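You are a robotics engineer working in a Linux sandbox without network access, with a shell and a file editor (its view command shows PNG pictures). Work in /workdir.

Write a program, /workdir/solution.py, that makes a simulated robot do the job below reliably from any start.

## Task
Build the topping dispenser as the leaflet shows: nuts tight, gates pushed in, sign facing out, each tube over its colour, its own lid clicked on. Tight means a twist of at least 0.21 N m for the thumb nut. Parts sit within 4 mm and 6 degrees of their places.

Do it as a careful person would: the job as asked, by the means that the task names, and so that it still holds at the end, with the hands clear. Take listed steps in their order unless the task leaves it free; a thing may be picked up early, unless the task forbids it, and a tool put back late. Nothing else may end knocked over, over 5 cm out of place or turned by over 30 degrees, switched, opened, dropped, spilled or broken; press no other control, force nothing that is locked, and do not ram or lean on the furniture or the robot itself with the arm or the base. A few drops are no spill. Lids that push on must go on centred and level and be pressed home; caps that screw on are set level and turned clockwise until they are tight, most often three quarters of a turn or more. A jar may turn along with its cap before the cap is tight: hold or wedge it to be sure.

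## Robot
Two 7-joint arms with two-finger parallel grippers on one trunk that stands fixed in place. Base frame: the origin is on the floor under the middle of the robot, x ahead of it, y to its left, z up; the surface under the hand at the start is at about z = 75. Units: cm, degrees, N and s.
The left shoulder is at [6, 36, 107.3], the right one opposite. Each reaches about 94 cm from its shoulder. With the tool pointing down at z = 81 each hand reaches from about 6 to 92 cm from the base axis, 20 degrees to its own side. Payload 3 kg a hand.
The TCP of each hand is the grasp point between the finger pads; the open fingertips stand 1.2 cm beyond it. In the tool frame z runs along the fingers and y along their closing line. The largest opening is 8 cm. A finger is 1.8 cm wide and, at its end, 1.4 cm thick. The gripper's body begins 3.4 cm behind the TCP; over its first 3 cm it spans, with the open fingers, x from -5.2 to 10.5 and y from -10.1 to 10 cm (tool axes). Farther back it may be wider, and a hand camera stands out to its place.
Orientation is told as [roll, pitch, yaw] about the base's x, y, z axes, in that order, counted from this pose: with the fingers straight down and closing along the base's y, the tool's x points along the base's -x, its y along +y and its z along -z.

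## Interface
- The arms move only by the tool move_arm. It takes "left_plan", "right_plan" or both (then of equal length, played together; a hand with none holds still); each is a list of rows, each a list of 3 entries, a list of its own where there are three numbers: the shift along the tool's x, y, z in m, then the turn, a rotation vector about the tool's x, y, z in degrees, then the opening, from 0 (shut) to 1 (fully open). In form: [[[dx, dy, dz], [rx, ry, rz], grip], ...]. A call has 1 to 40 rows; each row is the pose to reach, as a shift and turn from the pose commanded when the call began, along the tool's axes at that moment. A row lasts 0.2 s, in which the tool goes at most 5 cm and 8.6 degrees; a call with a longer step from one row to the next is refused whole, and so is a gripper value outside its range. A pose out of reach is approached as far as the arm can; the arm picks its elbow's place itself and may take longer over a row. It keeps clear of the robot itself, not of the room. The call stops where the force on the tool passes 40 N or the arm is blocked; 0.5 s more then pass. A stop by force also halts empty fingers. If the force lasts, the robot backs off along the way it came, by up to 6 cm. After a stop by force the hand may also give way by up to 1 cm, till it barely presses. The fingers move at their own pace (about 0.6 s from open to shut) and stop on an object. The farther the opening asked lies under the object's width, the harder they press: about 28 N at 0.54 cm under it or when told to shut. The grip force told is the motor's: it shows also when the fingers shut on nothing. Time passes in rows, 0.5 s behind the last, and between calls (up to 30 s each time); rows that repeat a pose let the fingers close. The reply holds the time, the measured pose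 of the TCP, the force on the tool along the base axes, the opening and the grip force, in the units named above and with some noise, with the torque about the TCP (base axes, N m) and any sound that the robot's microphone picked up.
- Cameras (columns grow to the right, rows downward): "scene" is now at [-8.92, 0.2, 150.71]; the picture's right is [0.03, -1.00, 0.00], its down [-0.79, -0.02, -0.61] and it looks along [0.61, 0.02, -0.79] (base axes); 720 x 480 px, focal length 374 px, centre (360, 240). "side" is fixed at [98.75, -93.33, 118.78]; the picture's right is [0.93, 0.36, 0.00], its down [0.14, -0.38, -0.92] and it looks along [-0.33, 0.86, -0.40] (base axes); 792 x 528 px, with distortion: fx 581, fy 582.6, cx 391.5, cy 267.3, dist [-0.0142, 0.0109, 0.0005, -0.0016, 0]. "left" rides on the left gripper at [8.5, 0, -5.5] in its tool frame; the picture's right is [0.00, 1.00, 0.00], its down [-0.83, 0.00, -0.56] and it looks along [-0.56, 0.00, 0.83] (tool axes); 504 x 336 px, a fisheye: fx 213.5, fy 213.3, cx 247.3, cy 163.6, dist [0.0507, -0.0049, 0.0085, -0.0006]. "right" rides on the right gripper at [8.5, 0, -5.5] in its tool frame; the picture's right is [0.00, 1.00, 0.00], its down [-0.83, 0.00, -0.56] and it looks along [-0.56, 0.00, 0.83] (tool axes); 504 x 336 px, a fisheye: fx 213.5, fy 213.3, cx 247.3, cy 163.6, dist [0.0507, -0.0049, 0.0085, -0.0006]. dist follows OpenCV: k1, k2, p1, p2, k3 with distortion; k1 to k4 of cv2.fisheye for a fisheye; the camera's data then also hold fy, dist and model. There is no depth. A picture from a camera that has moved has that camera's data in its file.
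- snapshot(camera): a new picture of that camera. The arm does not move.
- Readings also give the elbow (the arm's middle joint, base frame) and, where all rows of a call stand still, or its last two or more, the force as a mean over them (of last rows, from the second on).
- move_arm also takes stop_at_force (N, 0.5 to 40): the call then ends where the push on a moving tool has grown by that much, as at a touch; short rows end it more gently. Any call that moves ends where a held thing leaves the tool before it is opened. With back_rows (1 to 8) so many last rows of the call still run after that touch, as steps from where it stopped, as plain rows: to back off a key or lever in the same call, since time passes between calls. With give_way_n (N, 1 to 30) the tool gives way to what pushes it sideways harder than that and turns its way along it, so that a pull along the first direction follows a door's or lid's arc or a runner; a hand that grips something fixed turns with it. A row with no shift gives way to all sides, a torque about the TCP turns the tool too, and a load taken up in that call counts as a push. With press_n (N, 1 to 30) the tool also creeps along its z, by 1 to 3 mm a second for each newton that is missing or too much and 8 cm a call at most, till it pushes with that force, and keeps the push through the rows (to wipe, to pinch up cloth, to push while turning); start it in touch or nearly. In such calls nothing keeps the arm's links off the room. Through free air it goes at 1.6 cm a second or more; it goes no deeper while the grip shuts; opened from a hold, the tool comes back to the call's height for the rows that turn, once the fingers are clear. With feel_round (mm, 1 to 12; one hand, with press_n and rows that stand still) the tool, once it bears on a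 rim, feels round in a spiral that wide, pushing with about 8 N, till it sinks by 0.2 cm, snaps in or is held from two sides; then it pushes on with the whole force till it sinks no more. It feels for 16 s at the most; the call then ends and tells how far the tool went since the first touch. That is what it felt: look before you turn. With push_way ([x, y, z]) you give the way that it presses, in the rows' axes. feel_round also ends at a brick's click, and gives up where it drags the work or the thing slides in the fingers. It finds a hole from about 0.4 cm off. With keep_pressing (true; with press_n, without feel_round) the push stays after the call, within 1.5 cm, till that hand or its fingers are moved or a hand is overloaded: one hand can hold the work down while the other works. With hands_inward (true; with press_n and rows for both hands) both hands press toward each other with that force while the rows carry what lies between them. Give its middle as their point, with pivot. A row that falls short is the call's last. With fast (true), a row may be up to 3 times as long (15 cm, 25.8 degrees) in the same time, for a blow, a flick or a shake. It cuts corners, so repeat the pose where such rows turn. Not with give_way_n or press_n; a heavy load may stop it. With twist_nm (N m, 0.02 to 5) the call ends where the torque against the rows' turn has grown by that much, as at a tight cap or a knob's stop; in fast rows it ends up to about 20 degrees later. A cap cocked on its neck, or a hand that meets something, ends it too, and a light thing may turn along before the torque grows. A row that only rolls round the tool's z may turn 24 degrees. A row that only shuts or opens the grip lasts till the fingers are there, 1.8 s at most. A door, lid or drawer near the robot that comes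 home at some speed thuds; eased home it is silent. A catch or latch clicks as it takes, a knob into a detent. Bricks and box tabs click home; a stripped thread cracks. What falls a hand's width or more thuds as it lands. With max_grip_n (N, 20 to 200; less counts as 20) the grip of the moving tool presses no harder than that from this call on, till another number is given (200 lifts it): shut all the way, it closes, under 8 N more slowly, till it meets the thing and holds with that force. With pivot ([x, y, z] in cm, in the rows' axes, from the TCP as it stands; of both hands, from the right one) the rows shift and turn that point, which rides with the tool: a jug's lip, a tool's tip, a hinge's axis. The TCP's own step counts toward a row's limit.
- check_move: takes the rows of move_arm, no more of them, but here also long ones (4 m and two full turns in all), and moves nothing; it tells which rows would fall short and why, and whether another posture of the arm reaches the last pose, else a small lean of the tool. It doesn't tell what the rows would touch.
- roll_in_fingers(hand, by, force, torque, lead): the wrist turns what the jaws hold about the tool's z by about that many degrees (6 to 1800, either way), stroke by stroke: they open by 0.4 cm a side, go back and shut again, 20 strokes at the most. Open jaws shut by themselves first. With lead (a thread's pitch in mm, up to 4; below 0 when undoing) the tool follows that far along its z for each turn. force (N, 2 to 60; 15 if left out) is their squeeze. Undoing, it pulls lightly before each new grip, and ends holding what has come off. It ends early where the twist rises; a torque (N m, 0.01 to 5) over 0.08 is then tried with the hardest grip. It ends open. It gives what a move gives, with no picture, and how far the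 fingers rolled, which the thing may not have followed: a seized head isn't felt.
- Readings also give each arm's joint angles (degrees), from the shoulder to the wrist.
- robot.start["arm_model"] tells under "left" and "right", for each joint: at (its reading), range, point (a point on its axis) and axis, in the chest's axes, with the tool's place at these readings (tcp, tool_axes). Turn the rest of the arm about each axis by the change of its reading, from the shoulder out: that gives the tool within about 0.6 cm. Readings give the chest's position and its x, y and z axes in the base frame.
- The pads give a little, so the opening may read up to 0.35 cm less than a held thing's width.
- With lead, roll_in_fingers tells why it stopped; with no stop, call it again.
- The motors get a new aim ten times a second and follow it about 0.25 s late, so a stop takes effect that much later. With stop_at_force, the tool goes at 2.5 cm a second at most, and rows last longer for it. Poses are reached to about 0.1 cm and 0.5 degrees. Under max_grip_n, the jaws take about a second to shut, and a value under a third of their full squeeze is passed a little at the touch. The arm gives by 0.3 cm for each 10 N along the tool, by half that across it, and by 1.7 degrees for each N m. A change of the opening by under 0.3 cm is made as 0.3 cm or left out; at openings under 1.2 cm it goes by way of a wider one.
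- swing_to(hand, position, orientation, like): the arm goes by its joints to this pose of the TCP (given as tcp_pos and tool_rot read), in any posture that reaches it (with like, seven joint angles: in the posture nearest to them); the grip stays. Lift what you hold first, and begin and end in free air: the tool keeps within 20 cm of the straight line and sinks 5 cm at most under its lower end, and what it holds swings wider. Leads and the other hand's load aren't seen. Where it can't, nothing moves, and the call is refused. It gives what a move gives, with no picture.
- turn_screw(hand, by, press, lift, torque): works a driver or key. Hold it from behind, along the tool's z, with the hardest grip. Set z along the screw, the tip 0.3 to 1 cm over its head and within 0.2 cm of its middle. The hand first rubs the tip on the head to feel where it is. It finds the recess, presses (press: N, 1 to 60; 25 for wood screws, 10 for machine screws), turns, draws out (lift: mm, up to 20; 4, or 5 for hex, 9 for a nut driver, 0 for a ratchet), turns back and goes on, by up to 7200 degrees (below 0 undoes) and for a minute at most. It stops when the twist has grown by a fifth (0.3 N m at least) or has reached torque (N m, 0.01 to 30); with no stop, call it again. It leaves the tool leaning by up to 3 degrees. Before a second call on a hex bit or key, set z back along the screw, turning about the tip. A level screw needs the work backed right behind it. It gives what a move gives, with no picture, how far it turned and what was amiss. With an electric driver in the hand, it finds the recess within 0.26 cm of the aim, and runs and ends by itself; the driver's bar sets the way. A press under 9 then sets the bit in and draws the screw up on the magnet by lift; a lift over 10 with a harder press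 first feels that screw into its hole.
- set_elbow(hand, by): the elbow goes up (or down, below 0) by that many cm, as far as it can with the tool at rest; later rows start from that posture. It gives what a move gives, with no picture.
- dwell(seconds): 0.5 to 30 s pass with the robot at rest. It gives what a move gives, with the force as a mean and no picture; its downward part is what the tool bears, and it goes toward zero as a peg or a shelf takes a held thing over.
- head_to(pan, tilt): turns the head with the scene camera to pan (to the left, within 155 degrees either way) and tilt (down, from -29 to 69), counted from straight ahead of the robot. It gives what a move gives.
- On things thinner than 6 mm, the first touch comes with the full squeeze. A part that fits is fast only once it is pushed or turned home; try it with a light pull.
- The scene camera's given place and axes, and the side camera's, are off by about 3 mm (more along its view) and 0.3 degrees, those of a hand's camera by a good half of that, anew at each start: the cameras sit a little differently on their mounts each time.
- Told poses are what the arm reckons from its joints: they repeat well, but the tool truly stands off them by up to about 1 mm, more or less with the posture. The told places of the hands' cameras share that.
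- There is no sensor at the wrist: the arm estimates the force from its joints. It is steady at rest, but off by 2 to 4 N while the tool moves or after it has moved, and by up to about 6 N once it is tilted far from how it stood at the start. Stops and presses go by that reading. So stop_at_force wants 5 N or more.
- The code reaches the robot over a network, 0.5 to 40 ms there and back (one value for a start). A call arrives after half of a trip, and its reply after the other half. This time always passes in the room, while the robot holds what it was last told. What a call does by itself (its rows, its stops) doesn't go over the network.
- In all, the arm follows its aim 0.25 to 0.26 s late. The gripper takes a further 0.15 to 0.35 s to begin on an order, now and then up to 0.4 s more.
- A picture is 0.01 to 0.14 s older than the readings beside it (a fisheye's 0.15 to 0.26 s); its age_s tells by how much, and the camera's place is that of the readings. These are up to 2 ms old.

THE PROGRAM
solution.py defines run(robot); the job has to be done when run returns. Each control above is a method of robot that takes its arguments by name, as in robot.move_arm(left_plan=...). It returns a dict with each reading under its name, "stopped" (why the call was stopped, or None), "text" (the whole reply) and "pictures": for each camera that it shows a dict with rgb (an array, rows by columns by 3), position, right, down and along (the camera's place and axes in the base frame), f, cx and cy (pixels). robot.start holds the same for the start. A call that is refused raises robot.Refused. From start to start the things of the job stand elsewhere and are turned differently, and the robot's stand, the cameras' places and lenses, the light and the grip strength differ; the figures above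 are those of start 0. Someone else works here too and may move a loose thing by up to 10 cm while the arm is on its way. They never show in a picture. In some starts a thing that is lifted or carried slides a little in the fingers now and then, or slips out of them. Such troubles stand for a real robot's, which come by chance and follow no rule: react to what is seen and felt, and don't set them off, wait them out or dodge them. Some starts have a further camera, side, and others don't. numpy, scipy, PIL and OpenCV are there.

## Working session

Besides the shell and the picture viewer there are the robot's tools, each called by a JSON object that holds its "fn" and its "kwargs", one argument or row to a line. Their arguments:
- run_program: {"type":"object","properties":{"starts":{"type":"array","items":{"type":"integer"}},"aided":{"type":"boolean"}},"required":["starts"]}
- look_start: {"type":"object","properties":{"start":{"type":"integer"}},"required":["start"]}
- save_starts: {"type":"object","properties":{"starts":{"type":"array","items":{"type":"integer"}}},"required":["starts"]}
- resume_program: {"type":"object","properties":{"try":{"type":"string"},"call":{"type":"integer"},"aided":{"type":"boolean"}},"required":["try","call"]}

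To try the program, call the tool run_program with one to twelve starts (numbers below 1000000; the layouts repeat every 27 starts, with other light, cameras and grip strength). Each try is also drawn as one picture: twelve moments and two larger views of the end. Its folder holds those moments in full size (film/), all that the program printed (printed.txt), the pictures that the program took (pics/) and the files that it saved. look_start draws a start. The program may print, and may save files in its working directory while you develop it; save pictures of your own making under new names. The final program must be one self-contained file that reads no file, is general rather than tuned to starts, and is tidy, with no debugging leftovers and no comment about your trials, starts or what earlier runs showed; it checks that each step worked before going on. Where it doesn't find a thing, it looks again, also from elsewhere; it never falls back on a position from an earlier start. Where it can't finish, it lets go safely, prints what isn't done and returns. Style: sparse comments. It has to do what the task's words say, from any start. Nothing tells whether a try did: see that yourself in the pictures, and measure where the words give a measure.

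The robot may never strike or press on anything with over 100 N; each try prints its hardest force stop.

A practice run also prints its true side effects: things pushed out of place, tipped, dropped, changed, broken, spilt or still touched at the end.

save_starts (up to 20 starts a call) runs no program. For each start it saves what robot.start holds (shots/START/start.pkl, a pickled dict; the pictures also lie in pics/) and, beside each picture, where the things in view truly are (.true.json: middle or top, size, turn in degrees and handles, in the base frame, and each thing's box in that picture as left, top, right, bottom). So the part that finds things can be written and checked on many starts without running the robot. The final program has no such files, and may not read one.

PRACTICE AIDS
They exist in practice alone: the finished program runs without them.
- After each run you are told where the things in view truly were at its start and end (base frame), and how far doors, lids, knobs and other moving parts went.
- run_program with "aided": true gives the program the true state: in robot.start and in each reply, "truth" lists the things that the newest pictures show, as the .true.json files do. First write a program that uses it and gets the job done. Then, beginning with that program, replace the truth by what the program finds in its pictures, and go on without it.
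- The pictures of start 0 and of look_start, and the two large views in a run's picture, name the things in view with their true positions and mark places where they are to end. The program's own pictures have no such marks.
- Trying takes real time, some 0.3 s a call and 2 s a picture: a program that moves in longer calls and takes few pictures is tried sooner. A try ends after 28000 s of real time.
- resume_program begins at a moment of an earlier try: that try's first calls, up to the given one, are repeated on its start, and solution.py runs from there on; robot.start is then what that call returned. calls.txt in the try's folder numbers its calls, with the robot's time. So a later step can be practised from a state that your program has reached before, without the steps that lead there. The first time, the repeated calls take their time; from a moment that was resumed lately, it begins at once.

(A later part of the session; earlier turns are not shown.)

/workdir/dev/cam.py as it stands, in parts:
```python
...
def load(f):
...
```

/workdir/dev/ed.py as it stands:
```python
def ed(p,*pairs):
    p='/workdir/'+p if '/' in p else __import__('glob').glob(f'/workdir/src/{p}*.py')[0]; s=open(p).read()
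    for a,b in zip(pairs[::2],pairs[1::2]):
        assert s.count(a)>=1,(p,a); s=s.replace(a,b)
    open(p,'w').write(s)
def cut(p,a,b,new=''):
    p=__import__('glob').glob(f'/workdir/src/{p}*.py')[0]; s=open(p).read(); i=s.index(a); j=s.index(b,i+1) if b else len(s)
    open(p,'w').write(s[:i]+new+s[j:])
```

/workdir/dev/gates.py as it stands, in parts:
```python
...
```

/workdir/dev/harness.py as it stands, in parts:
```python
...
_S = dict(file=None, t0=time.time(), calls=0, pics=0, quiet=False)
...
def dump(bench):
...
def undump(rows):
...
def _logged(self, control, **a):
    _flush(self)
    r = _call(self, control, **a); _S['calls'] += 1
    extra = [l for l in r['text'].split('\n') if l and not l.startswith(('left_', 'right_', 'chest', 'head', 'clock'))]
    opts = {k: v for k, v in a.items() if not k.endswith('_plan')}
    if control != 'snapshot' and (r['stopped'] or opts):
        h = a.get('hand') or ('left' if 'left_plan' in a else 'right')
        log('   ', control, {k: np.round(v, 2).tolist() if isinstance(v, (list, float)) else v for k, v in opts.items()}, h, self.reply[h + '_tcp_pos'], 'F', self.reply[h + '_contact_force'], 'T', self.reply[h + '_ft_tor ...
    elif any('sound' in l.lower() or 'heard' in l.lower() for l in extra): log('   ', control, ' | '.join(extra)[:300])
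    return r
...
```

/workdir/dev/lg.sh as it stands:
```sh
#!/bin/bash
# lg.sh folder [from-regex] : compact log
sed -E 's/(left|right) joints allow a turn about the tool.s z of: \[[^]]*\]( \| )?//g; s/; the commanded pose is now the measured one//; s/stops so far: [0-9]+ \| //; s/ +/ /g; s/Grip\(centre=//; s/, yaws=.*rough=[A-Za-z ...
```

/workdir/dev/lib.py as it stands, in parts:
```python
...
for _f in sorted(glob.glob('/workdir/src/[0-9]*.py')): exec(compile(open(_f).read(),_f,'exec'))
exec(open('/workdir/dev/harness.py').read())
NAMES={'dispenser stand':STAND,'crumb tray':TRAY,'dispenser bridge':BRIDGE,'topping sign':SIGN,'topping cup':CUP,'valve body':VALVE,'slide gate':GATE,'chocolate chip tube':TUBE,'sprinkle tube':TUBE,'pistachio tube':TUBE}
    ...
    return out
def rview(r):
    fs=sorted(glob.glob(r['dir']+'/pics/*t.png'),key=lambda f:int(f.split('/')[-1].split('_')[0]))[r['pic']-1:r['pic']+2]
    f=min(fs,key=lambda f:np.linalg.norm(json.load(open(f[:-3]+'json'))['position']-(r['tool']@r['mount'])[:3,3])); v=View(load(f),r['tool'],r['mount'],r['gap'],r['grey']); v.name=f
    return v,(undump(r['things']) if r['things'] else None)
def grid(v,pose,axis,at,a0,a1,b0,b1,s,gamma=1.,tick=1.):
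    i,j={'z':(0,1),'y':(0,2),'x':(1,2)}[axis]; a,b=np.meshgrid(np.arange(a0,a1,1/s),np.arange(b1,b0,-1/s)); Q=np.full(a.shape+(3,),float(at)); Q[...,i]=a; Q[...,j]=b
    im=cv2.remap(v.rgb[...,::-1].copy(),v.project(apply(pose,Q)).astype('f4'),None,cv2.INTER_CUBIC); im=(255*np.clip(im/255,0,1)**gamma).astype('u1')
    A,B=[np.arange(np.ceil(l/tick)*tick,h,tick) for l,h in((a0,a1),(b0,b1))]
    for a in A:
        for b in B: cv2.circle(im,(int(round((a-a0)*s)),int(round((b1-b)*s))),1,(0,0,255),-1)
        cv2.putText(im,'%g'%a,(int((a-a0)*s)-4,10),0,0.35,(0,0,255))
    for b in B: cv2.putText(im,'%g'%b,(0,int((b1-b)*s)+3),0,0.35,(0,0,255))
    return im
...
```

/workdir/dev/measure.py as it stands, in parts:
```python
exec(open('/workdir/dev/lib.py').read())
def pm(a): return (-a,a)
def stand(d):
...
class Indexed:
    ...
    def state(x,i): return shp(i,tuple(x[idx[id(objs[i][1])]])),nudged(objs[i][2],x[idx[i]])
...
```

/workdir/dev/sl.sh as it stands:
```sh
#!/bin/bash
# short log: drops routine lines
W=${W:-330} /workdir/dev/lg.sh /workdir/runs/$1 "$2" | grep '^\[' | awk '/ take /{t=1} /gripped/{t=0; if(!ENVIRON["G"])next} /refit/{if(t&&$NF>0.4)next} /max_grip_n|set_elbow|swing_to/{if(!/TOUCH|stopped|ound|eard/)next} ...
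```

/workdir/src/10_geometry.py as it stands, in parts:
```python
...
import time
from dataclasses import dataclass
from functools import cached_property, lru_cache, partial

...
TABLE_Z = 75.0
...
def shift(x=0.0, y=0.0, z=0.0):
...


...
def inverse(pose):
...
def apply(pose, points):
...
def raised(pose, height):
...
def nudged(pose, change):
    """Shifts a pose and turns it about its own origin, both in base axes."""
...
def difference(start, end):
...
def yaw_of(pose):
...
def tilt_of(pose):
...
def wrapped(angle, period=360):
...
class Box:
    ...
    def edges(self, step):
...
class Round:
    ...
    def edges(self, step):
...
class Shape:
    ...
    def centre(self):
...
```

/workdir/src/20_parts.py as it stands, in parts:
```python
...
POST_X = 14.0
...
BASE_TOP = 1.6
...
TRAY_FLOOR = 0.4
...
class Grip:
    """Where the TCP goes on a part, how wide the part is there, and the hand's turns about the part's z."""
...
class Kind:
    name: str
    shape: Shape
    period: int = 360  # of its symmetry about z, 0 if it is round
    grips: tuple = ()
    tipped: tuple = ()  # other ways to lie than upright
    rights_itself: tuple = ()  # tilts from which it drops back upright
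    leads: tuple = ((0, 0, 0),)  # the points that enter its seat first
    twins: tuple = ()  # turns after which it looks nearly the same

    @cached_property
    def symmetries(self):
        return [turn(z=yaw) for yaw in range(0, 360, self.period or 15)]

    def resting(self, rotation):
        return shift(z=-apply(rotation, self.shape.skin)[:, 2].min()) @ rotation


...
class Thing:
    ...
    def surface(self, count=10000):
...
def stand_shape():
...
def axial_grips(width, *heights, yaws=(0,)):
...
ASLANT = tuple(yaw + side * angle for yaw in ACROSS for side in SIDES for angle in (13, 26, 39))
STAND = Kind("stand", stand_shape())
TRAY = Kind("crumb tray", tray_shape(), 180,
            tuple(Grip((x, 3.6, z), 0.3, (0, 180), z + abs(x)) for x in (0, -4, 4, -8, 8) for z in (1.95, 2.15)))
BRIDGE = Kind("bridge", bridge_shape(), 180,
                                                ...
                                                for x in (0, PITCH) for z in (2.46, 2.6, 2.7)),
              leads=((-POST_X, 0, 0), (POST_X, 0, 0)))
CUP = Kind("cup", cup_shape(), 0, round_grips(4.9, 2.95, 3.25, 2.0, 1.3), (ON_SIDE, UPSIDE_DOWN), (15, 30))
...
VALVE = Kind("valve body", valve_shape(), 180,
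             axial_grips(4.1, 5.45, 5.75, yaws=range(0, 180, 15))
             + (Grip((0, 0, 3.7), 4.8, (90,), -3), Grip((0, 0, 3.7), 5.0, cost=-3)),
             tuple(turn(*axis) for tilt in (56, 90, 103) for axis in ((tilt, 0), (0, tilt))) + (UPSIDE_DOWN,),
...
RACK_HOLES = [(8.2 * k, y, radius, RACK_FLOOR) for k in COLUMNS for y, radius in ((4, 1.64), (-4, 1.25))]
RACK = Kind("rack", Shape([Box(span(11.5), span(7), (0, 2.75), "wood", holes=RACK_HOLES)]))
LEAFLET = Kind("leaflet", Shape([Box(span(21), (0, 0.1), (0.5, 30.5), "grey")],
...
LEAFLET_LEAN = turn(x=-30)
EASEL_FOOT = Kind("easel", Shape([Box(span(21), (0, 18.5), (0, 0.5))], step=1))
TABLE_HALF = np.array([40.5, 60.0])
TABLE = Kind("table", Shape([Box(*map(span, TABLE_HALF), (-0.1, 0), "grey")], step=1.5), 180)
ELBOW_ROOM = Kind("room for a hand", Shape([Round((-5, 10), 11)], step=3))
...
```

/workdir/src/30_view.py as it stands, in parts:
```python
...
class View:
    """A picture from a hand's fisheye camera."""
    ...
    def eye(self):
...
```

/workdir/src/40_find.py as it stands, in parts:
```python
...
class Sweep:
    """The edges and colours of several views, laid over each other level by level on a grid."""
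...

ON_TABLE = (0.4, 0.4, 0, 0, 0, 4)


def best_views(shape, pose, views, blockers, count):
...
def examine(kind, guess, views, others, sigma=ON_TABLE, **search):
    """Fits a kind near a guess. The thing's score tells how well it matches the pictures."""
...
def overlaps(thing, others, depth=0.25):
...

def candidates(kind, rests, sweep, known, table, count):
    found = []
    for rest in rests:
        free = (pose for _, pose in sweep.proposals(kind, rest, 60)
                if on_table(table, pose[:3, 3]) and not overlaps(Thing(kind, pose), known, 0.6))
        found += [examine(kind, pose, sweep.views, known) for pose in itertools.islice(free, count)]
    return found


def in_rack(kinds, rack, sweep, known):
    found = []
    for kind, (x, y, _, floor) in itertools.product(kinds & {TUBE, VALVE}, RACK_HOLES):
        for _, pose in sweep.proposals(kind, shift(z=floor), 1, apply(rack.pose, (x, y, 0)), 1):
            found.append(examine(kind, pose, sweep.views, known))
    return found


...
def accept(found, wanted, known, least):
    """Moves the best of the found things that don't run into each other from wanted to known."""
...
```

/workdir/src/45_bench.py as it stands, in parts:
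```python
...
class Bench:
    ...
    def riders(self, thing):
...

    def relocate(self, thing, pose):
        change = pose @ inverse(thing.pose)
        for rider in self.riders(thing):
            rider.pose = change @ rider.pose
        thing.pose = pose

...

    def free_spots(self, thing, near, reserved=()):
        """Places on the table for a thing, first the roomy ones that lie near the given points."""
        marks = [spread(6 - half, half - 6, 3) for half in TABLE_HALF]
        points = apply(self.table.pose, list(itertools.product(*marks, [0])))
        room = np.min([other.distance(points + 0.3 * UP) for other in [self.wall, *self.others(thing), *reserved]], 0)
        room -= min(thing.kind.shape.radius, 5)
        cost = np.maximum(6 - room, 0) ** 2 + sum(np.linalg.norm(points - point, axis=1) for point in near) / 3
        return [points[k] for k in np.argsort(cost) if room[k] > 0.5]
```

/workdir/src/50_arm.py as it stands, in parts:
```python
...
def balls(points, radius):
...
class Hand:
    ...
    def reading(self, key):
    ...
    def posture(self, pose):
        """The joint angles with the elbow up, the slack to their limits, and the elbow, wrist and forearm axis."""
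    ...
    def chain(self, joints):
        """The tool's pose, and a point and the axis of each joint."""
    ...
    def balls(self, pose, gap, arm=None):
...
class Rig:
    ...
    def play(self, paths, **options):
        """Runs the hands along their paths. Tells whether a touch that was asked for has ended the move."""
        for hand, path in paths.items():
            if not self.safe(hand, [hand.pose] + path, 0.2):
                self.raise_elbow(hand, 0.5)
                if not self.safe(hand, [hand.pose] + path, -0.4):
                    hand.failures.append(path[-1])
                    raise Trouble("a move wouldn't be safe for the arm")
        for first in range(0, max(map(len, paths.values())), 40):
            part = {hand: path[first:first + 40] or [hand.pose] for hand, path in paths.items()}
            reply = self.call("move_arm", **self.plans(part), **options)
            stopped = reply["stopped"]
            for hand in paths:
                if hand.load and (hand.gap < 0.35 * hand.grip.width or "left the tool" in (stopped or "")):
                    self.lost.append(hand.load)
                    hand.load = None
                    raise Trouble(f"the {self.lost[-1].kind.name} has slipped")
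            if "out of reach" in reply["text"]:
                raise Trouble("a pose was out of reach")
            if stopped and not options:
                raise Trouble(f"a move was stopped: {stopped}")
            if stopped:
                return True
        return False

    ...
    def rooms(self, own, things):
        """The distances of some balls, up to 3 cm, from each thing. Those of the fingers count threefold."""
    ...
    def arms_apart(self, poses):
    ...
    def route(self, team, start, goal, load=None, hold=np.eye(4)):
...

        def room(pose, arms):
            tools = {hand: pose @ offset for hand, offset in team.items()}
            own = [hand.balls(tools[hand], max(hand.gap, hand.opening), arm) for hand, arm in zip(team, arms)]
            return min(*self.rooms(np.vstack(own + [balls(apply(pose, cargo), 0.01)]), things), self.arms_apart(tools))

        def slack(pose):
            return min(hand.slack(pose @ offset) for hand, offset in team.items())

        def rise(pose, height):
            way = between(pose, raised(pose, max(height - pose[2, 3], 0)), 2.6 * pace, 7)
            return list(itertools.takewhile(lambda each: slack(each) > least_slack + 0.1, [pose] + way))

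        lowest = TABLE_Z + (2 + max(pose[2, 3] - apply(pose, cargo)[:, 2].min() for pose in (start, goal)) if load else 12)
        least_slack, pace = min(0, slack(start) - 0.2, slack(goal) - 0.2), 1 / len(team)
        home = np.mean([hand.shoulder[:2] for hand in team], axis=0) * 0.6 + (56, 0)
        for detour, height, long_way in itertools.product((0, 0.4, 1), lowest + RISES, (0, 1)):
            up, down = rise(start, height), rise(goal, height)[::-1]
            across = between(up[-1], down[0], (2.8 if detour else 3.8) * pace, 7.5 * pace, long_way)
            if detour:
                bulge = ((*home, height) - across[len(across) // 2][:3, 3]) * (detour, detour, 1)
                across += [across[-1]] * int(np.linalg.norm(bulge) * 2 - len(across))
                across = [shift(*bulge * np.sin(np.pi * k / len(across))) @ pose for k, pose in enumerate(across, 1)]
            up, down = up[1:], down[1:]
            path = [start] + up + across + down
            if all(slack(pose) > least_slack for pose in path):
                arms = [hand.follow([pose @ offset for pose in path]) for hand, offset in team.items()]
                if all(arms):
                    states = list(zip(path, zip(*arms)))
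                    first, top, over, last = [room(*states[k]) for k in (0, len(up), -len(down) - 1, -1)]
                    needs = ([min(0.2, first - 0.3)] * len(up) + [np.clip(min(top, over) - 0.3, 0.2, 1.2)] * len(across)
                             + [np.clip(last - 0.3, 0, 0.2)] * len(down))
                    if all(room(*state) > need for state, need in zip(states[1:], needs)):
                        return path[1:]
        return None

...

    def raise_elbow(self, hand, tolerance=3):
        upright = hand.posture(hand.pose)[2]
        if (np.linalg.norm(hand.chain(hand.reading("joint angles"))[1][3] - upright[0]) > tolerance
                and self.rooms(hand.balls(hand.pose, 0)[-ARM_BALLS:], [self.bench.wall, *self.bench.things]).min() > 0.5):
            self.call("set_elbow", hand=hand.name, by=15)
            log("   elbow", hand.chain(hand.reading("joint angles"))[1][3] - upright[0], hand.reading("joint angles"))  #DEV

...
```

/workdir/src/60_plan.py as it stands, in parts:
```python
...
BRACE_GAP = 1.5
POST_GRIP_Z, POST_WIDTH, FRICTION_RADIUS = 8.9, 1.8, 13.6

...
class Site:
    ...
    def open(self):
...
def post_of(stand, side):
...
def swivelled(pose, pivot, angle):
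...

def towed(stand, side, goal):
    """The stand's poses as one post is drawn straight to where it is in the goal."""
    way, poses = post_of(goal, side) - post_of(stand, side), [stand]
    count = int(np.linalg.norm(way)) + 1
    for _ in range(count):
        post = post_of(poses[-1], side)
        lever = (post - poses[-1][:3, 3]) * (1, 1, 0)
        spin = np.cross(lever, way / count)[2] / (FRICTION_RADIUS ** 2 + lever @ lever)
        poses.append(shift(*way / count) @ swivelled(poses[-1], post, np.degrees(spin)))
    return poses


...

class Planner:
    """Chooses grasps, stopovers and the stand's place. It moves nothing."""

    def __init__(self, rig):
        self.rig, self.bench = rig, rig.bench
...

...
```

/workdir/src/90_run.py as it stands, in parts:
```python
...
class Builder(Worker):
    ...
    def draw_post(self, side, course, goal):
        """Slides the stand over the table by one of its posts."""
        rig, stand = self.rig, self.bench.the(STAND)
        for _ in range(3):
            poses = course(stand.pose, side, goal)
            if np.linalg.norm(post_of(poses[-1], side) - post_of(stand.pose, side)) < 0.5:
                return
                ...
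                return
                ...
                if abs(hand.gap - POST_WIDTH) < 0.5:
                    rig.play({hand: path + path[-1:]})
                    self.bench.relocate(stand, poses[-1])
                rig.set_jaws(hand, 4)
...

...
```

```bash
cd /workdir && python dev/gates.py 035 | cut -c1-220; grep -n "roll_in" runs/035_start57/log.txt | cut -c1-420 | head -4; grep -n "shove" runs/035_start64/log.txt | head -14 | cut -c1-200
```

```text
035_start58 brace 14,-5 4.9:1(-0.01) 4.5:5(+0.07) 4.2:10(+0.15) 3.5:11(+0.10) 3.0:11 2.5:13 1.9:12 1.5:12 0.9:13 0.5:11 0.0:13 -0.3:19 moved [-0.04, -0.14]
035_start58 brace -14,1 4.9:2(-0.05) 4.6:8(+0.05) 4.2:13(+0.12) 3.7:18(+0.13) 3.0:19 2.5:17 1.9:19 1.5:17 1.0:19 0.5:18 0.0:18 -0.2:28 moved [0.02, -0.01]
035_start58 brace -8,1 5.0:2(-0.00) 4.7:5(+0.05) 4.2:11(+0.10) 3.6:12(+0.11) 3.0:14 2.5:14 2.0:14 1.5:14 0.9:14 0.6:14 0.0:15 -0.1:23 moved [0.07, -0.04]
035_start62 brace 8,1 5.0:1(+0.03) 4.5:3(+0.04) 4.2:7(+0.03) 3.6:11(+0.07) 3.0:12 2.5:12 1.9:13 1.5:13 1.0:12 0.5:13 0.0:12 -0.4:16 moved [-0.06, 0.04]
035_start62 brace -14,1 5.0:2(-0.05) 4.6:4(+0.03) 4.2:11(+0.21) 3.5:11(+0.12) 3.0:11 2.5:11 2.0:13 1.5:12 1.0:9 0.5:10 0.0:11 -0.1:21 moved [0.09, 0.06]
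035_start62 brace -8,1 5.0:1(+0.08) 4.6:4(-0.00) 4.2:9(+0.10) 3.7:12(+0.21) 3.0:13 2.4:11 2.1:13 1.5:12 1.0:13 0.4:12 0.1:15 -0.3:19 moved [0.03, -0.04]
035_start64 brace 8,1 4.9:2(+0.06) 4.6:4(+0.06) 4.2:10(+0.14) 3.4:13(+0.08) 2.9:12 2.4:10 2.0:12 1.5:11 0.9:11 0.5:11 0.0:12 -0.1:18 moved [0.08, -0.03]
035_start64 brace 15,1 5.0:1(-0.03) 4.8:7(+0.24) 4.6:19(+0.51) 3.4:14(-0.57) 3.1:17 2.2:3 1.9:10 1.8:18 1.4:25 0.1:13 0.1:15 -0.4:19 moved [-0.32, -0.37]
205:[229 1058s]     roll_in_fingers {'hand': 'left', 'by': 1800, 'force': 20, 'lead': 1.25, 'torque': 0.3} left [61.06, -5.02, 87.81] F [-1.8, -0.7, 3.4] T [0.21, -0.14, 0.17] gap 4.46 fingers rolled: 1070.0 | strokes: 7
207:[232 1275s]     roll_in_fingers {'hand': 'left', 'by': 1800, 'force': 20, 'lead': 1.25, 'torque': 0.3} left [61.04, -5.03, 87.5] F [1.4, -0.1, 3.6] T [0.21, 0.25, 0.19] gap 4.46 fingers rolled: 990.0 | strokes: 7
209:[235 1353s]     roll_in_fingers {'hand': 'left', 'by': 1800, 'force': 20, 'lead': 1.25, 'torque': 0.3} left [61.05, -4.96, 87.44] F [0.0, 0.5, 4.0] T [0.04, 0.0, 0.05] gap 4.46 fingers rolled: 100.0 | strokes: 4 | stopped: the twist at the wrist rose to the torque asked for
244:[282 1670s]     roll_in_fingers {'hand': 'left', 'by': 1800, 'force': 20, 'lead': 1.25, 'torque': 0.3} left [66.2, 22.51, 87.91] F [-0.7, -2.0, 5.4] T [0.4, 0.04, 0.06] gap 4.46 fingers rolled: 1080.0 | strokes: 7
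334:[403 2587s]   shove 4.89 [-0.05 -0.03  0.06 -0.2 ] [-1.6 -0.1  1.3] [-3.8 -0.2 23.8]
336:[404 2603s]   shove 4.40 [-0.01 -0.24  0.06 -0.3 ] [ 3.4 -1.3  1. ] [-4.4 -0.2 24.6]
338:[405 2627s]   shove 3.91 [-0.08 -0.28  0.14 -0.2 ] [ 9.6 -3.4  0.3] [-5.   0.1 25.1]
340:[406 2652s]   shove 3.42 [-0.05 -0.01  0.08  0.1 ] [12.5 -2.  -0.1] [-5.2  0.1 25.2]
342:[407 2672s]   shove 2.93 [-0.02  0.01  0.03 -0.2 ] [12.4 -0.8  1.2] [-4.2 -0.1 24.1]
344:[408 2695s]   shove 2.44 [-0.02 -0.01  0.    0.4 ] [10.  -1.3  0.3] [-3.6 -0.9 23.6]
346:[409 2717s]   shove 1.95 [-0.02 -0.02  0.01 -0.1 ] [11.2 -3.1  2.1] [-4.5 -0.1 24.6]
348:[410 2738s]   shove 1.46 [ 0.02 -0.06 -0.    0.  ] [10.9 -3.2  2.8] [-4.8 -0.1 24.9]
350:[411 2761s]   shove 0.97 [-0.01  0.04  0.   -0.1 ] [11.2 -0.8  3.2] [-4.9 -0.2 25. ]
352:[412 2781s]   shove 0.48 [ 0.01 -0.01  0.03  0.  ] [11.1 -1.3  1.8] [-4.4 -0.2 24.4]
354:[413 2800s]   shove -0.01 [ 0.01 -0.01  0.02  0.  ] [11.7 -3.2  2.7] [-4.7  0.1 24.8]
356:[414 2820s]   shove -0.50 [-0.02 -0.42  0.07 -0.5 ] [17.7 -0.9  2.5] [-5.3  0.  25.2]
432:[508 3355s]   shove 4.99 [-0.02  0.01 -0.03  0.19] [-0.8  0.8 -2.2] [ 1.9  0.1 24.5]
434:[509 3371s]   shove 4.49 [-0.08 -0.26  0.24 -0.51] [ 7.2  0.3 -0.9] [ 1.5 -0.3 24.4]
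```

```bash
cd /workdir && W=190 dev/sl.sh 035_start58 "STEP 26" | head -42; cat dev/p_sign2.py; cat dev/tips.py
```

```text
[1010] STEP 26 sign
[1019] elbow [ .21 5.2 -.34] [ 18.4 -29.2 -17.2 139.1 -8.9 69.5 6.3]
[1027] elbow [ 2.81 -2.52 -.33] [ 19.4 18.8 30.4 94.8 -10 69.3 -63.6]
[1028] refit stand (50.82 10.07 75.00|120.1) [-.08 -.08 0 0 0 -.14] .62
[1028] refit bridge (50.20 9.73 84.40|120.1) [ .03 .09 0 0 0 -.13] .60
[1029] elbow [ 2.81 -2.52 -.33] [ 19.4 18.8 30.4 94.8 -10 69.3 -63.6]
[1034] elbow [ .24 .44 -.07] [ 20.4 30 2.5 94.4 -1.6 55.5 -69. ]
[1037] elbow [-1.31 -3.38 -.38] [ 37.8 31.6 -18.3 93.6 11.6 56.7 63.2]
[1038] refit sign holder (68.94 9.92 75.00|89.2) [-.64 .08 0 0 0 5.92] .59
[1038] labels [np.float64(-.00041298729880792607), np.float64(0.5354945921308816)]
[1038] take sign holder (68.94 9.92 75.00|-90.8) left (0, 0, 2.2) lean 20 5.59
[1039] elbow [-1.3 -3.38 -.39] [ 37.8 31.6 -18.3 93.6 11.6 56.7 63.2]
[1041] elbow [-1.06 -3.43 -.45] [ 32.7 34.6 -15.2 100.2 39.5 46. 81.7]
[1053] elbow [-.96 -3.03 -.54] [ 29.7 44.7 -10.8 97.4 44.1 39. 76.3]
[1055] hold [-.1 .01] .58 gap 1.81
[1061] elbow [ .21 5.59 -.4 ] [ 19.6 -29.2 -18.5 139. -9.3 69.4 6.4]
[1068] elbow [ 1.61 -3.61 -.36] [ -8.7 15.6 30.9 119.8 -10.9 47.4 -62.5]
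[1069] refit sign holder (60.27 -15.41 75.00|75.0) [-.09 -.06 0 0 0 -.04] .44
[1069] labels [np.float64(-.015518094497873409), np.float64(-.6169905333721023)]
[1070] elbow [ 1.61 -3.61 -.36] [ -8.7 15.6 30.9 119.8 -10.9 47.4 -62.5]
[1072] elbow [ 1.15 2.87 -.11] [-33.6 -23.9 12.6 135.7 5.8 68. -24.6]
[1075] elbow [ 1.14 2.88 -.12] [-33.6 -23.9 12.6 135.7 5.8 68. -24.6]
[1077] elbow [ .37 -3.86 -.34] [ -10.8 30 16.4 115. -4.1 58.7 -164.8]
[1079] refit sign (59.66 -15.16 75.63|77.1) [ 0 0 0 0 0 .] .08
[1079] TROUBLE the sign isn't where it was
[1080] elbow [ .37 -3.85 -.35] [ -10.8 30 16.4 115. -4.1 58.7 -164.8]
[1087] refit stand (50.83 10.06 75.00|120.2) [ .02 -.01 0 0 0 .03] .63
[1087] refit bridge (50.22 9.75 84.40|120.1) [ .01 .03 0 0 0 -.04] .63
[1095] elbow [ .07 3.52 -.15] [ 11.9 -28.5 -11.8 139.3 -5.8 68.8 3.8]
[1097] elbow [ 3.82 -3.38 -.59] [ 11.7 20.2 39.5 95.2 -13.4 69.5 8.6]
[1099] elbow [ 1.07 -.96 -.06] [34.8 16.5 12.4 95.5 -3.6 68.4 2.6]
[1103] refit stand (50.82 10.08 75.00|120.2) [-.01 .02 0 0 0 .04] .63
[1103] refit bridge (50.17 9.76 84.40|120.1) [-.04 -.01 0 0 0 -.01] .60
[1109] refit sign holder (60.25 -15.47 75.00|75.2) [-.01 -.06 0 0 0 .22] .41
[1109] labels [np.float64(-.011578021660227679), np.float64(-.6151699885041666)]
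[1111] elbow [ .04 3.47 -.16] [ 11.9 -28.4 -11.7 139.3 -5.8 68.8 3.8]
[1115] refit sign (59.64 -15.22 75.63|77.3) [0 0 0 0 0 .] .08
[1115] TROUBLE the sign isn't where it was
[1122] refit stand (50.80 10.08 75.00|120.1) [-.02 -.01 0 0 0 -.09] .63
[1122] refit bridge (50.20 9.78 84.40|120.2) [.05 .02 0 0 0 .14] .62
[1130] elbow [ .16 5.57 -.41] [ 19. -30.1 -17.9 139.9 -9.2 68.8 7. ]
[1133] elbow [ 2.41 -2.18 -.24] [22.7 18.4 26.4 94.9 -8.5 69.1 5.6]
def practice(robot):
    b=Builder(robot); restore(b,RESUME); rig=b.rig; pl=b.planner
    team=dict(zip(rig.hands,b.offsets)); goal=b.bench.the(STAND).pose@IN_CLIPS; sign=b.bench.the(SIGN)
    def rep(n,look=False):
        tr=''
        if look:
            [rig.look(h) for h in team]; tr=[(t['name'][-6:],t['centre'],t['tilt'],t['foot_top_z']) for t in rig.reply['truth'] if 'sign' in t['name']]
        log(n,*[x for h,o in team.items() for x in (apply(inverse(goal),h.pose[:3,3])-o[:3,3],h.reading('contact_force'))],tr)
    rep('start',1)
    for h in np.arange(1.45,-.3,-.15):
        rig.carry(team,[raised(goal,h)]*3); rep('%.2f'%h,1)
        if max(x.reading('contact_force')[2] for x in team)>14: break
    rig.carry(pl.sign_team(b.bench.the(STAND).pose,1),[raised(goal,h)]*3); rep('open',1)
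exec(open('dev/lib.py').read())
def lines(p):
    zt,y1,y2,zb,sl,s2=p; L=[]
    for s in SIDES:
        for a,b in [((.88,4.15,zt),(.88,4.7,zt)),((.88,y1,.9),(.88,y1+sl,-.35)),((.6,y2,-.55),(-.7,y2+s2,-.55)),((-.88,4.1,zb),(-.88,4.6,zb))]:
            a=np.array(a)*[1,s,1]; b=np.array(b)*[1,s,1]; d=(b-a)/np.linalg.norm(b-a)
            L+= [np.r_[a+(b-a)*t,d] for t in np.linspace(0,1,7)]
    return np.array(L)
sh=Shape([],step=.2)
V=[]
for s in range(40):
    for h in('left','right'):
        v=View(load(f'shots/{s}/pics/000_{h}'),np.eye(4)); v.hands=[]; v.pose=MOUNT.copy(); V.append(v)
p=np.array([1.05,4.8,4.8,-.55,0,0]); C=np.zeros((len(V),6)); sig=np.array([.2,.2,.2,.15,.15,.15])
for i,v in enumerate(V):
    best=-1
    for dy in np.arange(-.45,.46,.05):
        for dz in np.arange(-.6,.61,.06):
            m=Matches(v,sh,shift(0,dy,dz),2,edges=lines(p)) if 0 else None
    m=Matches(v,sh,np.eye(4),12,edges=lines(p))
    G=[(m.pull(m.across(v.project(m.edges[:,:3]+[0,dy,dz])),1.2)[1].sum(),dy,dz) for dy in np.arange(-.45,.46,.05) for dz in np.arange(-.6,.61,.06)]
    C[i,1:3]=max(G)[1:]
for it in range(8):
    A=0;B=0;Q=[]
    for i,v in enumerate(V):
        pose=nudged(np.eye(4),C[i]); m=Matches(v,sh,pose,4,edges=lines(p))
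        C[i]+=settle([m],lambda c:[m.across(v.project(apply(nudged(np.eye(4),C[i]+c),m.edges[:,:3])))],sig,-C[i],[1.5,1])
        pose=nudged(np.eye(4),C[i]); m=Matches(v,sh,pose,4,edges=lines(p)); o,w=m.pull(np.zeros(56),1); Q.append((w.mean(),np.sqrt((w*o*o).sum()/w.sum())))
        J=np.column_stack([m.across(v.project(apply(pose,lines(p+1e-3*e)[:,:3])))/1e-3 for e in np.eye(6)])
        o=o-m.across(v.project(apply(nudged(np.eye(4),C[i]-np.median(C,0)*[1,1,1,0,0,0] if it<5 else C[i]-C.mean(0)*[1,1,1,0,0,0]),lines(p)[:,:3])))
        A=A+J.T@(J*w[:,None]);B=B+J.T@(w*o)
    p=p+np.linalg.solve(A,B); print(p.round(3).tolist(),C.mean(0),C.std(0),np.mean(Q,0),np.min(Q,0))
print(C[0::2].mean(0),C[1::2].mean(0),np.abs(C).max(0))
for i in(34,35): print(difference(np.eye(4),inverse(MOUNT)@inverse(nudged(np.eye(4),C[i]))@shift(*([.11,.03,-.03] if i%2==0 else [-.04,-.02,-.06]))@MOUNT))
```

```bash
cd /workdir && cp -r src /tmp/src_035 && cat > /tmp/e.py <<'EOF'
exec(open('/workdir/dev/ed.py').read())
# harness: keep pictures
ed('dev/harness.py',
"    extra = [l for l in r['text']",
"""    if control == 'snapshot' and _S['file']:
        p = r['pictures'][a['camera']]; p = dict({k: p[k] for k in ('f', 'fy', 'cx', 'cy', 'dist')}, jpg=cv2.imencode('.jpg', np.asarray(p['rgb'])[..., ::-1], [cv2.IMWRITE_JPEG_QUALITY, 96, cv2.IMWRITE_JPEG_SAMPLING_FACTOR, cv2.IMWRITE_JPEG_SAMPLING_FACTOR_444])[1].tobytes(), truth=r.get('truth'))
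        with open('jpg_%02d.pkl' % (_S['calls'] // 100), 'ab') as f: pickle.dump((_S['calls'], p), f)
    extra = [l for l in r['text']""")
s=open('/workdir/dev/lib.py').read()
i=s.index('def rview(r):'); j=s.index('def grid(')
s=s[:i]+'''def unpickled(f):
    with open(f,'rb') as f:
        while True:
            try: yield pickle.load(f)
            except EOFError: return
@lru_cache(3)
def _jpgs(f): return dict(unpickled(f))
def rview(r):
    p=dict(_jpgs(r['dir']+'/jpg_%02d.pkl'%(r['call']//100))[r['call']]); p['rgb']=cv2.imdecode(np.frombuffer(p['jpg'],'u1'),1)[...,::-1]
    v=View(p,r['tool'],r['mount'],r['gap'],r['grey']); v.truth=p['truth']
    return v,(undump(r['things']) if r['things'] else None)
'''+s[j:]
open('/workdir/dev/lib.py','w').write(s)

# geometry: assemblies
ed('10','from dataclasses import dataclass\n','from collections import Counter\nfrom dataclasses import dataclass, replace\n')
open('/workdir/src/10_geometry.py','a').write('''

class Assembly(Shape):
    """Several shapes, each with its pose, as one."""

    def __init__(self, members):
        super().__init__([], step=members[0][0].step)
        self.members = members

    def distance(self, points):
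        return np.min([shape.distance(apply(inverse(pose), points)) for shape, pose in self.members], axis=0)

    def hides(self, points, eye):
        return np.any([shape.hides(apply(inverse(pose), points), apply(inverse(pose), eye))
                       for shape, pose in self.members], axis=0)

    def all_edges(self, eye):
        groups = [(shape.all_edges(apply(inverse(pose), eye)), pose) for shape, pose in self.members]
        return np.vstack([np.c_[apply(pose, edges[:, :3]), edges[:, 3:] @ pose[:3, :3].T] for edges, pose in groups])

    @cached_property
    def skin(self):
        return np.vstack([apply(pose, shape.skin) for shape, pose in self.members])

    @cached_property
    def paint(self):
        return (np.vstack([apply(pose, shape.paint[0]) for shape, pose in self.members]),
                np.concatenate([shape.paint[1] for shape, _ in self.members]))
''')
# parts
ed('20',
'''axial_grips(4.1, 5.45, 5.75, yaws=range(0, 180, 15))
             + (Grip((0, 0, 3.7), 4.8, (90,), -3), Grip((0, 0, 3.7), 5.0, cost=-3)),''',
'''(Grip((0, 0, 5.5), 4.1, range(0, 180, 15), pitches=(0, 0)), Grip((0, 0, 5.72), 4.1, range(0, 180, 15), 0.3),
              Grip((0, 0, 3.7), 4.8, (90,), -3), Grip((0, 0, 3.7), 5.0, cost=-3)),''',
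'''    twins: tuple = ()  # turns after which it looks nearly the same
''','''    twins: tuple = ()  # turns after which it looks nearly the same
    deck: float = None  # the height at which a fallen part may lie on it
''',
'Kind("stand", stand_shape())','Kind("stand", stand_shape(), deck=BASE_TOP)',
'''for z in (1.95, 2.15)))''','''for z in (1.95, 2.15)),
            deck=TRAY_FLOOR)''',
'(POST_X, 0, 0)))','(POST_X, 0, 0)), deck=1.2)',
'holes=RACK_HOLES)]))','holes=RACK_HOLES)]), deck=2.75)',
'(0, 0.5))], step=1))','(0, 0.5))], step=1), deck=0.5)',
'step=1.5), 180)','step=1.5), 180, deck=0)')
# arm: routes, elbow
ed('50',
'''        def room(pose, arms):
            tools = {hand: pose @ offset for hand, offset in team.items()}
            own = [hand.balls(tools[hand], max(hand.gap, hand.opening), arm) for hand, arm in zip(team, arms)]
            return min(*self.rooms(np.vstack(own + [balls(apply(pose, cargo), 0.01)]), things), self.arms_apart(tools))
''','''        def room(pose, arms, level=False):
            tools = {hand: pose @ offset for hand, offset in team.items()}
            own = [hand.balls(tools[hand], max(hand.gap, hand.opening), arm) + (0, 0, 0, 0.01 * level)
                   for hand, arm in zip(team, arms)]
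            return min(*self.rooms(np.vstack(own + [balls(apply(pose, cargo), 0.01)]), things), self.arms_apart(tools))

        def passes(before, state, need, level):
            space, midway = room(*state, level), nudged(before, difference(before, state[0]) / 2)
            return space > need and (space == 3 or room(midway, state[1], level) > need)
''',
'if load else 12)','if load else 14.5)',
'''                    first, top, over, last = [room(*states[k]) for k in (0, len(up), -len(down) - 1, -1)]
                    needs = ([min(0.2, first - 0.3)] * len(up) + [np.clip(min(top, over) - 0.3, 0.2, 1.2)] * len(across)
                             + [np.clip(last - 0.3, 0, 0.2)] * len(down))
                    if all(room(*state) > need for state, need in zip(states[1:], needs)):
''','''                    aloft = min(room(*states[k], True) for k in (len(up), -len(down) - 1))
                    needs = ([(min(0.2, room(*states[0]) - 0.3), False)] * len(up)
                             + [(np.clip(aloft - 0.3, 0.2, 1.2), True)] * len(across)
                             + [(np.clip(room(*states[-1]) - 0.3, 0, 0.2), False)] * len(down))
                    if all(passes(before, state, *need) for before, state, need in zip(path, states[1:], needs)):
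''',
'''    def raise_elbow(self, hand, tolerance=3):
        upright = hand.posture(hand.pose)[2]
        if (np.linalg.norm(hand.chain(hand.reading("joint angles"))[1][3] - upright[0]) > tolerance
''','''    def raise_elbow(self, hand, tolerance=0.7):
        upright = hand.posture(hand.pose)[2]
        if (upright[0][2] - hand.chain(hand.reading("joint angles"))[1][3, 2] > tolerance
''',
'self.raise_elbow(hand, 0.5)','self.raise_elbow(hand, 0)')
EOF
python /tmp/e.py; grep -n "elbow" runs/035_start58/log.txt | head -20 | cut -c1-160; grep -h "end; cpu" runs/035*/log.txt; sed -n 1,200p runs/035_start67/log.txt | grep -n -A6 "draw " | cut -c1-260 | head -40
```

```text
2:[21 118s]     set_elbow {'hand': 'right', 'by': 15} right [46.04, -50.1, 111.97] F [-0.4, 0.0, -1.0] T [0.22, 0.17, 0.08] gap 7.99 right hand out of reach, ap
3:[21 118s]    elbow [-1.01 -3.34 -0.16] [ -3.4 -24.1 -14.2 135.4  -6.2  68.4 -14.3]
5:[26 131s]     set_elbow {'hand': 'left', 'by': 15} left [67.5, -7.67, 95.06] F [2.8, -0.2, -0.4] T [-0.07, 0.34, 0.09] gap 7.99 left hand out of reach, approa
6:[26 131s]    elbow [ 1.89  2.55 -0.44] [ 24.   46.3  17.3  68.8 -13.5  66.8 -63.9]
7:[28 135s]     set_elbow {'hand': 'left', 'by': 15} left [67.5, -7.66, 95.03] F [2.9, -0.3, -0.5] T [-0.04, 0.33, 0.09] gap 7.99 left hand out of reach, approa
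8:[28 135s]    elbow [ 1.91  2.52 -0.48] [ 24.   46.3  17.4  68.8 -13.6  66.8 -63.9]
9:[32 154s]     set_elbow {'hand': 'left', 'by': 15} left [46.07, 36.98, 112.02] F [1.4, 1.2, -0.1] T [-0.24, 0.3, -0.05] gap 7.99 left hand out of reach, appro
10:[32 154s]    elbow [ 0.09  2.9  -0.1 ] [  9.9 -28.4  -9.8 139.4  -5.2  68.6   3. ]
11:[38 179s]     set_elbow {'hand': 'right', 'by': 15} right [67.49, -27.64, 95.02] F [1.2, 0.0, -0.1] T [-0.01, 0.37, 0.16] gap 7.99 right hand out of reach, a
12:[38 179s]    elbow [ 0.66 -3.77 -0.37] [-13.6  21.7  22.9 109.8 -10.5  50.6 -63.1]
40:[40 242s]     set_elbow {'hand': 'right', 'by': 15} right [67.49, -27.64, 95.01] F [1.0, -0.1, -0.3] T [0.0, 0.37, 0.17] gap 7.99 right hand out of reach, ap
41:[40 242s]    elbow [ 0.66 -3.77 -0.38] [-13.6  21.7  22.9 109.8 -10.5  50.6 -63.2]
74:[86 422s]     set_elbow {'hand': 'left', 'by': 15} left [42.83, 0.58, 79.96] F [1.7, -1.1, -2.1] T [-0.06, 0.18, 0.17] gap 4.83 left hand out of reach, appro
75:[86 422s]    elbow [ 2.22  2.18 -0.29] [ 31.2  28.   12.4 123.   -9.   44.9   5.5]
95:[104 483s]     set_elbow {'hand': 'right', 'by': 15} right [44.32, -35.26, 79.34] F [1.7, 0.5, -2.6] T [0.13, 0.31, -0.02] gap 1.35 right hand out of reach, 
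96:[104 483s]    elbow [ 0.23 -3.39 -0.29] [-20.9  15.6  20.  148.  -11.7  32.9   6.5]
111:[124 539s]     set_elbow {'hand': 'right', 'by': 15} right [39.16, -26.96, 79.34] F [1.0, 0.6, -2.5] T [0.02, 0.25, 0.03] gap 1.35 right hand out of reach, 
112:[124 539s]    elbow [ 1.15 -3.57 -0.31] [-17.7  10.9  29.  159.   -6.3  21.1  23.8]
118:[132 574s]     set_elbow {'hand': 'right', 'by': 15} right [49.11, -19.63, 88.27] F [0.7, 0.0, -0.5] T [-0.03, 0.2, 0.06] gap 2.54 right hand out of reach, 
119:[132 574s]    elbow [ 1.33 -3.23 -0.26] [-17.5  10.4  37.2 137.7  -5.6  44.1  17.4]
[325 1708s] end; cpu 73.22
[487 2477s] end; cpu 87.46
[1282 6010s] end; cpu 218.90
[1125 5784s] end; cpu 156.37
[692 4196s] end; cpu 148.16
[493 2122s] end; cpu 122.41
[251 1544s] end; cpu 89.69
[316 1141s] end; cpu 97.93
108:[119 542s]   draw towed left (73.83 18.16 75.00|-177.8 t0.0) (73.30 18.67 75.00|179.9 t0.0) 1.76
109-[121 550s]     move_arm {'max_grip_n': 200} left [59.44, 17.86, 83.85] F [3.2, 0.5, -0.1] T [0.01, 0.35, -0.07] gap 3.96 left joints allow a turn about the tool's z of: [290.0, -110.0]
110-[124 558s]     move_arm {'max_grip_n': 200} left [73.33, 18.66, 95.0] F [1.7, 0.3, -0.4] T [-0.18, 0.32, -0.08] gap 7.96 left joints allow a turn about the tool's z of: [230.0, -120.0]
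111-[127 566s]     set_elbow {'hand': 'left', 'by': 15} left [73.34, 18.63, 95.07] F [0.2, -0.6, 0.3] T [0.09, 0.15, 0.01] gap 7.96 left hand out of reach, approached as far as the arm can: row 1
112-[127 566s]    elbow [ 0.98  3.49 -0.39] [ -0.2  33.7  17.9  90.1 -11.3  57.9 -63.7]
113-[129 569s]     set_elbow {'hand': 'left', 'by': 15} left [73.34, 18.65, 95.04] F [0.1, -0.6, 0.3] T [0.1, 0.15, 0.0] gap 7.96 left hand out of reach, approached as far as the arm can: row 1
114-[129 569s]    elbow [ 1.02  3.48 -0.44] [ -0.2  33.8  17.9  90.1 -11.4  57.9 -63.7]
--
120:[136 595s]   draw swung left (73.44 18.60 75.00|-179.6 t0.0) (60.13 3.84 75.00|90.0 t0.0) 1.76
121-[137 599s]     move_arm {} left [87.41, 16.38, 83.85] F [0.2, -3.0, -0.8] T [0.16, 0.29, -0.04] gap 1.76 left joints allow a turn about the tool's z of: [230.0, -110.0] | stops so far: 1, the hardest at 40 N | stopped in row 5 (left hand): the force on the
122-[137 599s] TROUBLE a move was stopped: stopped in row 5 (left hand): the force on the tool passed its limit at 40 N (the readings are from after the stop); the commanded pose is now the measured one
123-[138 601s]     move_arm {'max_grip_n': 200} left [87.5, 16.48, 83.84] F [0.9, -0.6, -0.5] T [0.02, 0.01, 0.03] gap 2.80 left joints allow a turn about the tool's z of: [230.0, -110.0] | stops so far: 1, the hardest at 40 N
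124-[140 604s]     move_arm {'max_grip_n': 200} right [46.19, -36.96, 112.02] F [-2.0, 1.2, 1.3] T [-0.21, -0.23, -0.15] gap 6.80 right joints allow a turn about the tool's z of: [180.0, -260.0] | stops so far: 1, the hardest at 40 N
125-[144 613s]     move_arm {'max_grip_n': 200} left [73.45, 18.55, 95.0] F [2.4, -1.2, -0.4] T [0.24, 0.31, -0.12] gap 8.00 left joints allow a turn about the tool's z of: [230.0, -130.0] | stops so far: 1, the hardest at 40 N
126-[147 621s]     set_elbow {'hand': 'left', 'by': 15} left [73.42, 18.61, 95.05] F [1.6, -1.5, -1.5] T [0.13, 0.29, -0.13] gap 8.00 left hand out of reach, approached as far as the arm can: row 1 | stops so far: 1, the hardest at 40 N
--
136:[156 654s]   draw swung left (73.47 17.74 75.00|177.1 t0.0) (60.11 3.78 75.00|90.0 t0.0) 1.76
137-[157 657s]     move_arm {} left [87.34, 15.39, 83.83] F [-0.2, -2.4, -1.4] T [-0.3, 0.05, -0.11] gap 1.76 left joints allow a turn about the tool's z of: [230.0, -120.0] | stops so far: 2, the hardest at 40 N | stopped in row 4 (left hand): the force on th
138-[157 657s] TROUBLE a move was stopped: stopped in row 4 (left hand): the force on the tool passed its limit at 40 N (the readings are from after the stop); the commanded pose is now the measured one
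139-[158 660s]     move_arm {'max_grip_n': 200} left [87.43, 15.57, 83.88] F [1.6, -0.1, -1.4] T [0.02, 0.02, -0.03] gap 2.80 left joints allow a turn about the tool's z of: [230.0, -120.0] | stops so far: 2, the hardest at 40 N
140-[160 663s]     move_arm {'max_grip_n': 200} right [45.97, -36.95, 112.01] F [-1.2, 0.3, 1.4] T [-0.25, -0.09, -0.08] gap 6.80 right joints allow a turn about the tool's z of: [180.0, -260.0] | stops so far: 2, the hardest at 40 N
141-[164 673s]     move_arm {'max_grip_n': 200} left [73.51, 17.73, 95.0] F [4.2, -1.1, -0.6] T [0.17, 0.38, 0.04] gap 8.00 left joints allow a turn about the tool's z of: [230.0, -130.0] | stops so far: 2, the hardest at 40 N
142-[167 681s]     set_elbow {'hand': 'left', 'by': 15} left [73.47, 17.76, 95.04] F [2.0, -1.3, -0.3] T [0.09, 0.4, -0.07] gap 8.00 left hand out of reach, approached as far as the arm can: row 1 | stops so far: 2, the hardest at 40 N
--
152:[176 712s]   draw swung left (73.49 17.24 75.00|175.2 t0.0) (60.13 3.76 75.00|90.0 t0.0) 1.76
153-[179 736s]     move_arm {'max_grip_n': 200} left [59.42, -10.3, 83.95] F [2.6, 0.0, -0.7] T [-0.16, 0.39, -0.08] gap 4.00 left joints allow a turn about the tool's z of: [190.0, -200.0] | stops so far: 2, the hardest at 40 N
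154-[181 740s]     set_elbow {'hand': 'left', 'by': 15} left [59.4, -10.2, 90.19] F [2.2, -0.1, 0.3] T [-0.05, 0.22, -0.03] gap 4.00 left hand out of reach, approached as far as the arm can: row 1 | stops so far: 2, the hardest at 40 N
155-[181 740s]    elbow [ 1.8   2.06 -0.3 ] [ 28.9  34.8  11.7  98.3   8.1  38.2 -57. ]
156-[183 748s]     set_elbow {'hand': 'left', 'by': 15} left [46.08, 49.94, 112.24] F [1.5, -1.3, -0.5] T [0.23, 0.2, 0.17] gap 4.00 left hand out of reach, approached as far as the arm can: row 1 | stops so far: 2, the hardest at 40 N
157-[183 748s]    elbow [-0.94  3.19 -0.15] [ -4.1 -24.4 -13.3 135.5  -6.1  68.3 -14.1]
158-[184 749s]     swing_to {'hand': 'left', 'position': [46.0, 50.0, 112.0], 'orientation': [0, 0, 0], 'like': [-19.28, -23.7, 0.0, 135.38, -0.0, 68.32, -19.28]} left [46.01, 50.02, 112.03] F [1.9, -3.4, 0.2] T [0.38, 0.16, 0.06] gap 4.00 stops so far: 2, the
```

```bash
cd /workdir && cat > /tmp/e.py <<'EOF'
exec(open('/workdir/dev/ed.py').read())
ed('60','POST_GRIP_Z, POST_WIDTH, FRICTION_RADIUS = 8.9, 1.8, 13.6','POST_GRIP_Z, POST_WIDTH, POST_LIFT = 8.9, 1.8, 0.4')
cut('60','def towed(','class Planner','''def heel_of(stand, side):
    """The point about which the stand turns while its other end is lifted."""
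    return apply(stand, (side * 16.8, 0, POST_GRIP_Z))


def towed(stand, side, goal):
    """The stand's poses as a post is drawn straight till that end is where it is in the goal."""
    way, poses = np.zeros(3), [stand]
    for _ in range(3):
        way += heel_of(goal, side) - heel_of(poses[-1], side)
        poses, count = [stand], int(np.linalg.norm(way)) + 1
        for _ in range(count):
            post = post_of(poses[-1], side)
            lever = post - heel_of(poses[-1], -side)
            spin = np.cross(lever, way / count)[2] / (lever @ lever)
            poses.append(shift(*way / count) @ swivelled(poses[-1], post, np.degrees(spin)))
    return poses


def swung(stand, side, goal):
    """The stand's poses as a post is led round the far end till the stand is turned like the goal."""
    angle = wrapped(yaw_of(goal) - yaw_of(stand))
    return [swivelled(stand, heel_of(stand, -side), part) for part in np.linspace(0, angle, int(abs(angle) / 2) + 2)]


''')
ed('90',
'post_of(stand.pose, side)) < 0.5:','post_of(stand.pose, side)) < 0.7:',
'''                    rig.play({hand: path + path[-1:]})
''','''                    rig.play({hand: [raised(tool, POST_LIFT) for tool in path[:1] * 2 + path] + path[-1:] * 2})
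''',
'"""Slides the stand over the table by one of its posts."""','"""Slides the stand by a post, lifting that end a little so that it doesn\'t dig in."""')

# finding
cut('40','def candidates(','def in_rack','''def candidates(kind, rests, sweep, known, ground, count):
    """Examines the likeliest places of a kind on the table or on another thing, for each way that it may lie."""
    found, level = [], ground.pose[2, 3] + ground.kind.deck
    for rest in rests:
        proposals = sweep.proposals(kind, raised(rest, level - TABLE_Z), 60, ground.centre, ground.kind.shape.radius)
        things = (Thing(kind, pose) for _, pose in proposals)
        free = (thing for thing in things
                if ground.distance(np.r_[thing.centre[:2], level]) < 0.3 and not overlaps(thing, known, 0.6))
        found += [examine(kind, thing.pose, sweep.views, known) for thing in itertools.islice(free, count)]
    return found


def leaning(thing, views, known):
    """The thing as it was found, or tilted if that matches the pictures much better."""
    seen = thing
    for _ in range(3):
        seen = examine(thing.kind, seen.pose, views, known, LEANING, reach=15, about=thing.kind.shape.centre, starts=200)
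    sound = seen.surface()[:, 2].min() > TABLE_Z - 0.3 and not overlaps(seen, known, 0.6)
    return seen if sound and seen.score > thing.score + 0.12 else thing


''')
ed('40','ON_TABLE = (0.4, 0.4, 0, 0, 0, 4)\n','ON_TABLE = (0.4, 0.4, 0, 0, 0, 4)\nLEANING = (0.4, 0.4, 0.4, 8, 8, 6)\n')
ed('45','''    def relocate(self''','''    def whole(self, thing):
        """The kind of a thing, with the shape that it has together with its riders."""
        members = [(each.kind.shape, inverse(thing.pose) @ each.pose) for each in [thing, *self.riders(thing)]]
        return replace(thing.kind, shape=Assembly(members)) if len(members) > 1 else thing.kind

    def relocate(self''',
'''    def free_spots(''','''    def guesses(self, kind, views, known, centre, reach):
        """Places near a point where a kind may lie, on the table or on other things, the likeliest first."""
        area = np.maximum(centre[:2] - reach, self.area[0]), np.minimum(centre[:2] + reach, self.area[1])
        rests, sweep = [np.eye(4), *map(kind.resting, kind.tipped)], Sweep(views, *area)
        found = candidates(kind, rests, Sweep(views, *area, known), known, self.table, 4)
        for thing in known:
            if thing.kind.deck and tilt_of(thing.pose) < 5 and kind.shape.radius < 8:
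                found += candidates(kind, rests, sweep, known, thing, 2)
            if thing.kind is RACK:
                found += [each for each in in_rack({kind}, thing, sweep, known) if not overlaps(each, known)]
        guesses = []
        accept(found, [kind] * 3, guesses, 0)
        return guesses

    def free_spots(''')
EOF
python /tmp/e.py; grep -n "TOP" src/40_find.py
```

```text
9:    TOP = 13
54:        edges = thinned(edges[apply(rest, edges[:, :3])[:, 2] < self.TOP], 150)
55:        spots, colours = [part[apply(rest, spots)[:, 2] < self.TOP] for part in (spots, colours)]
```

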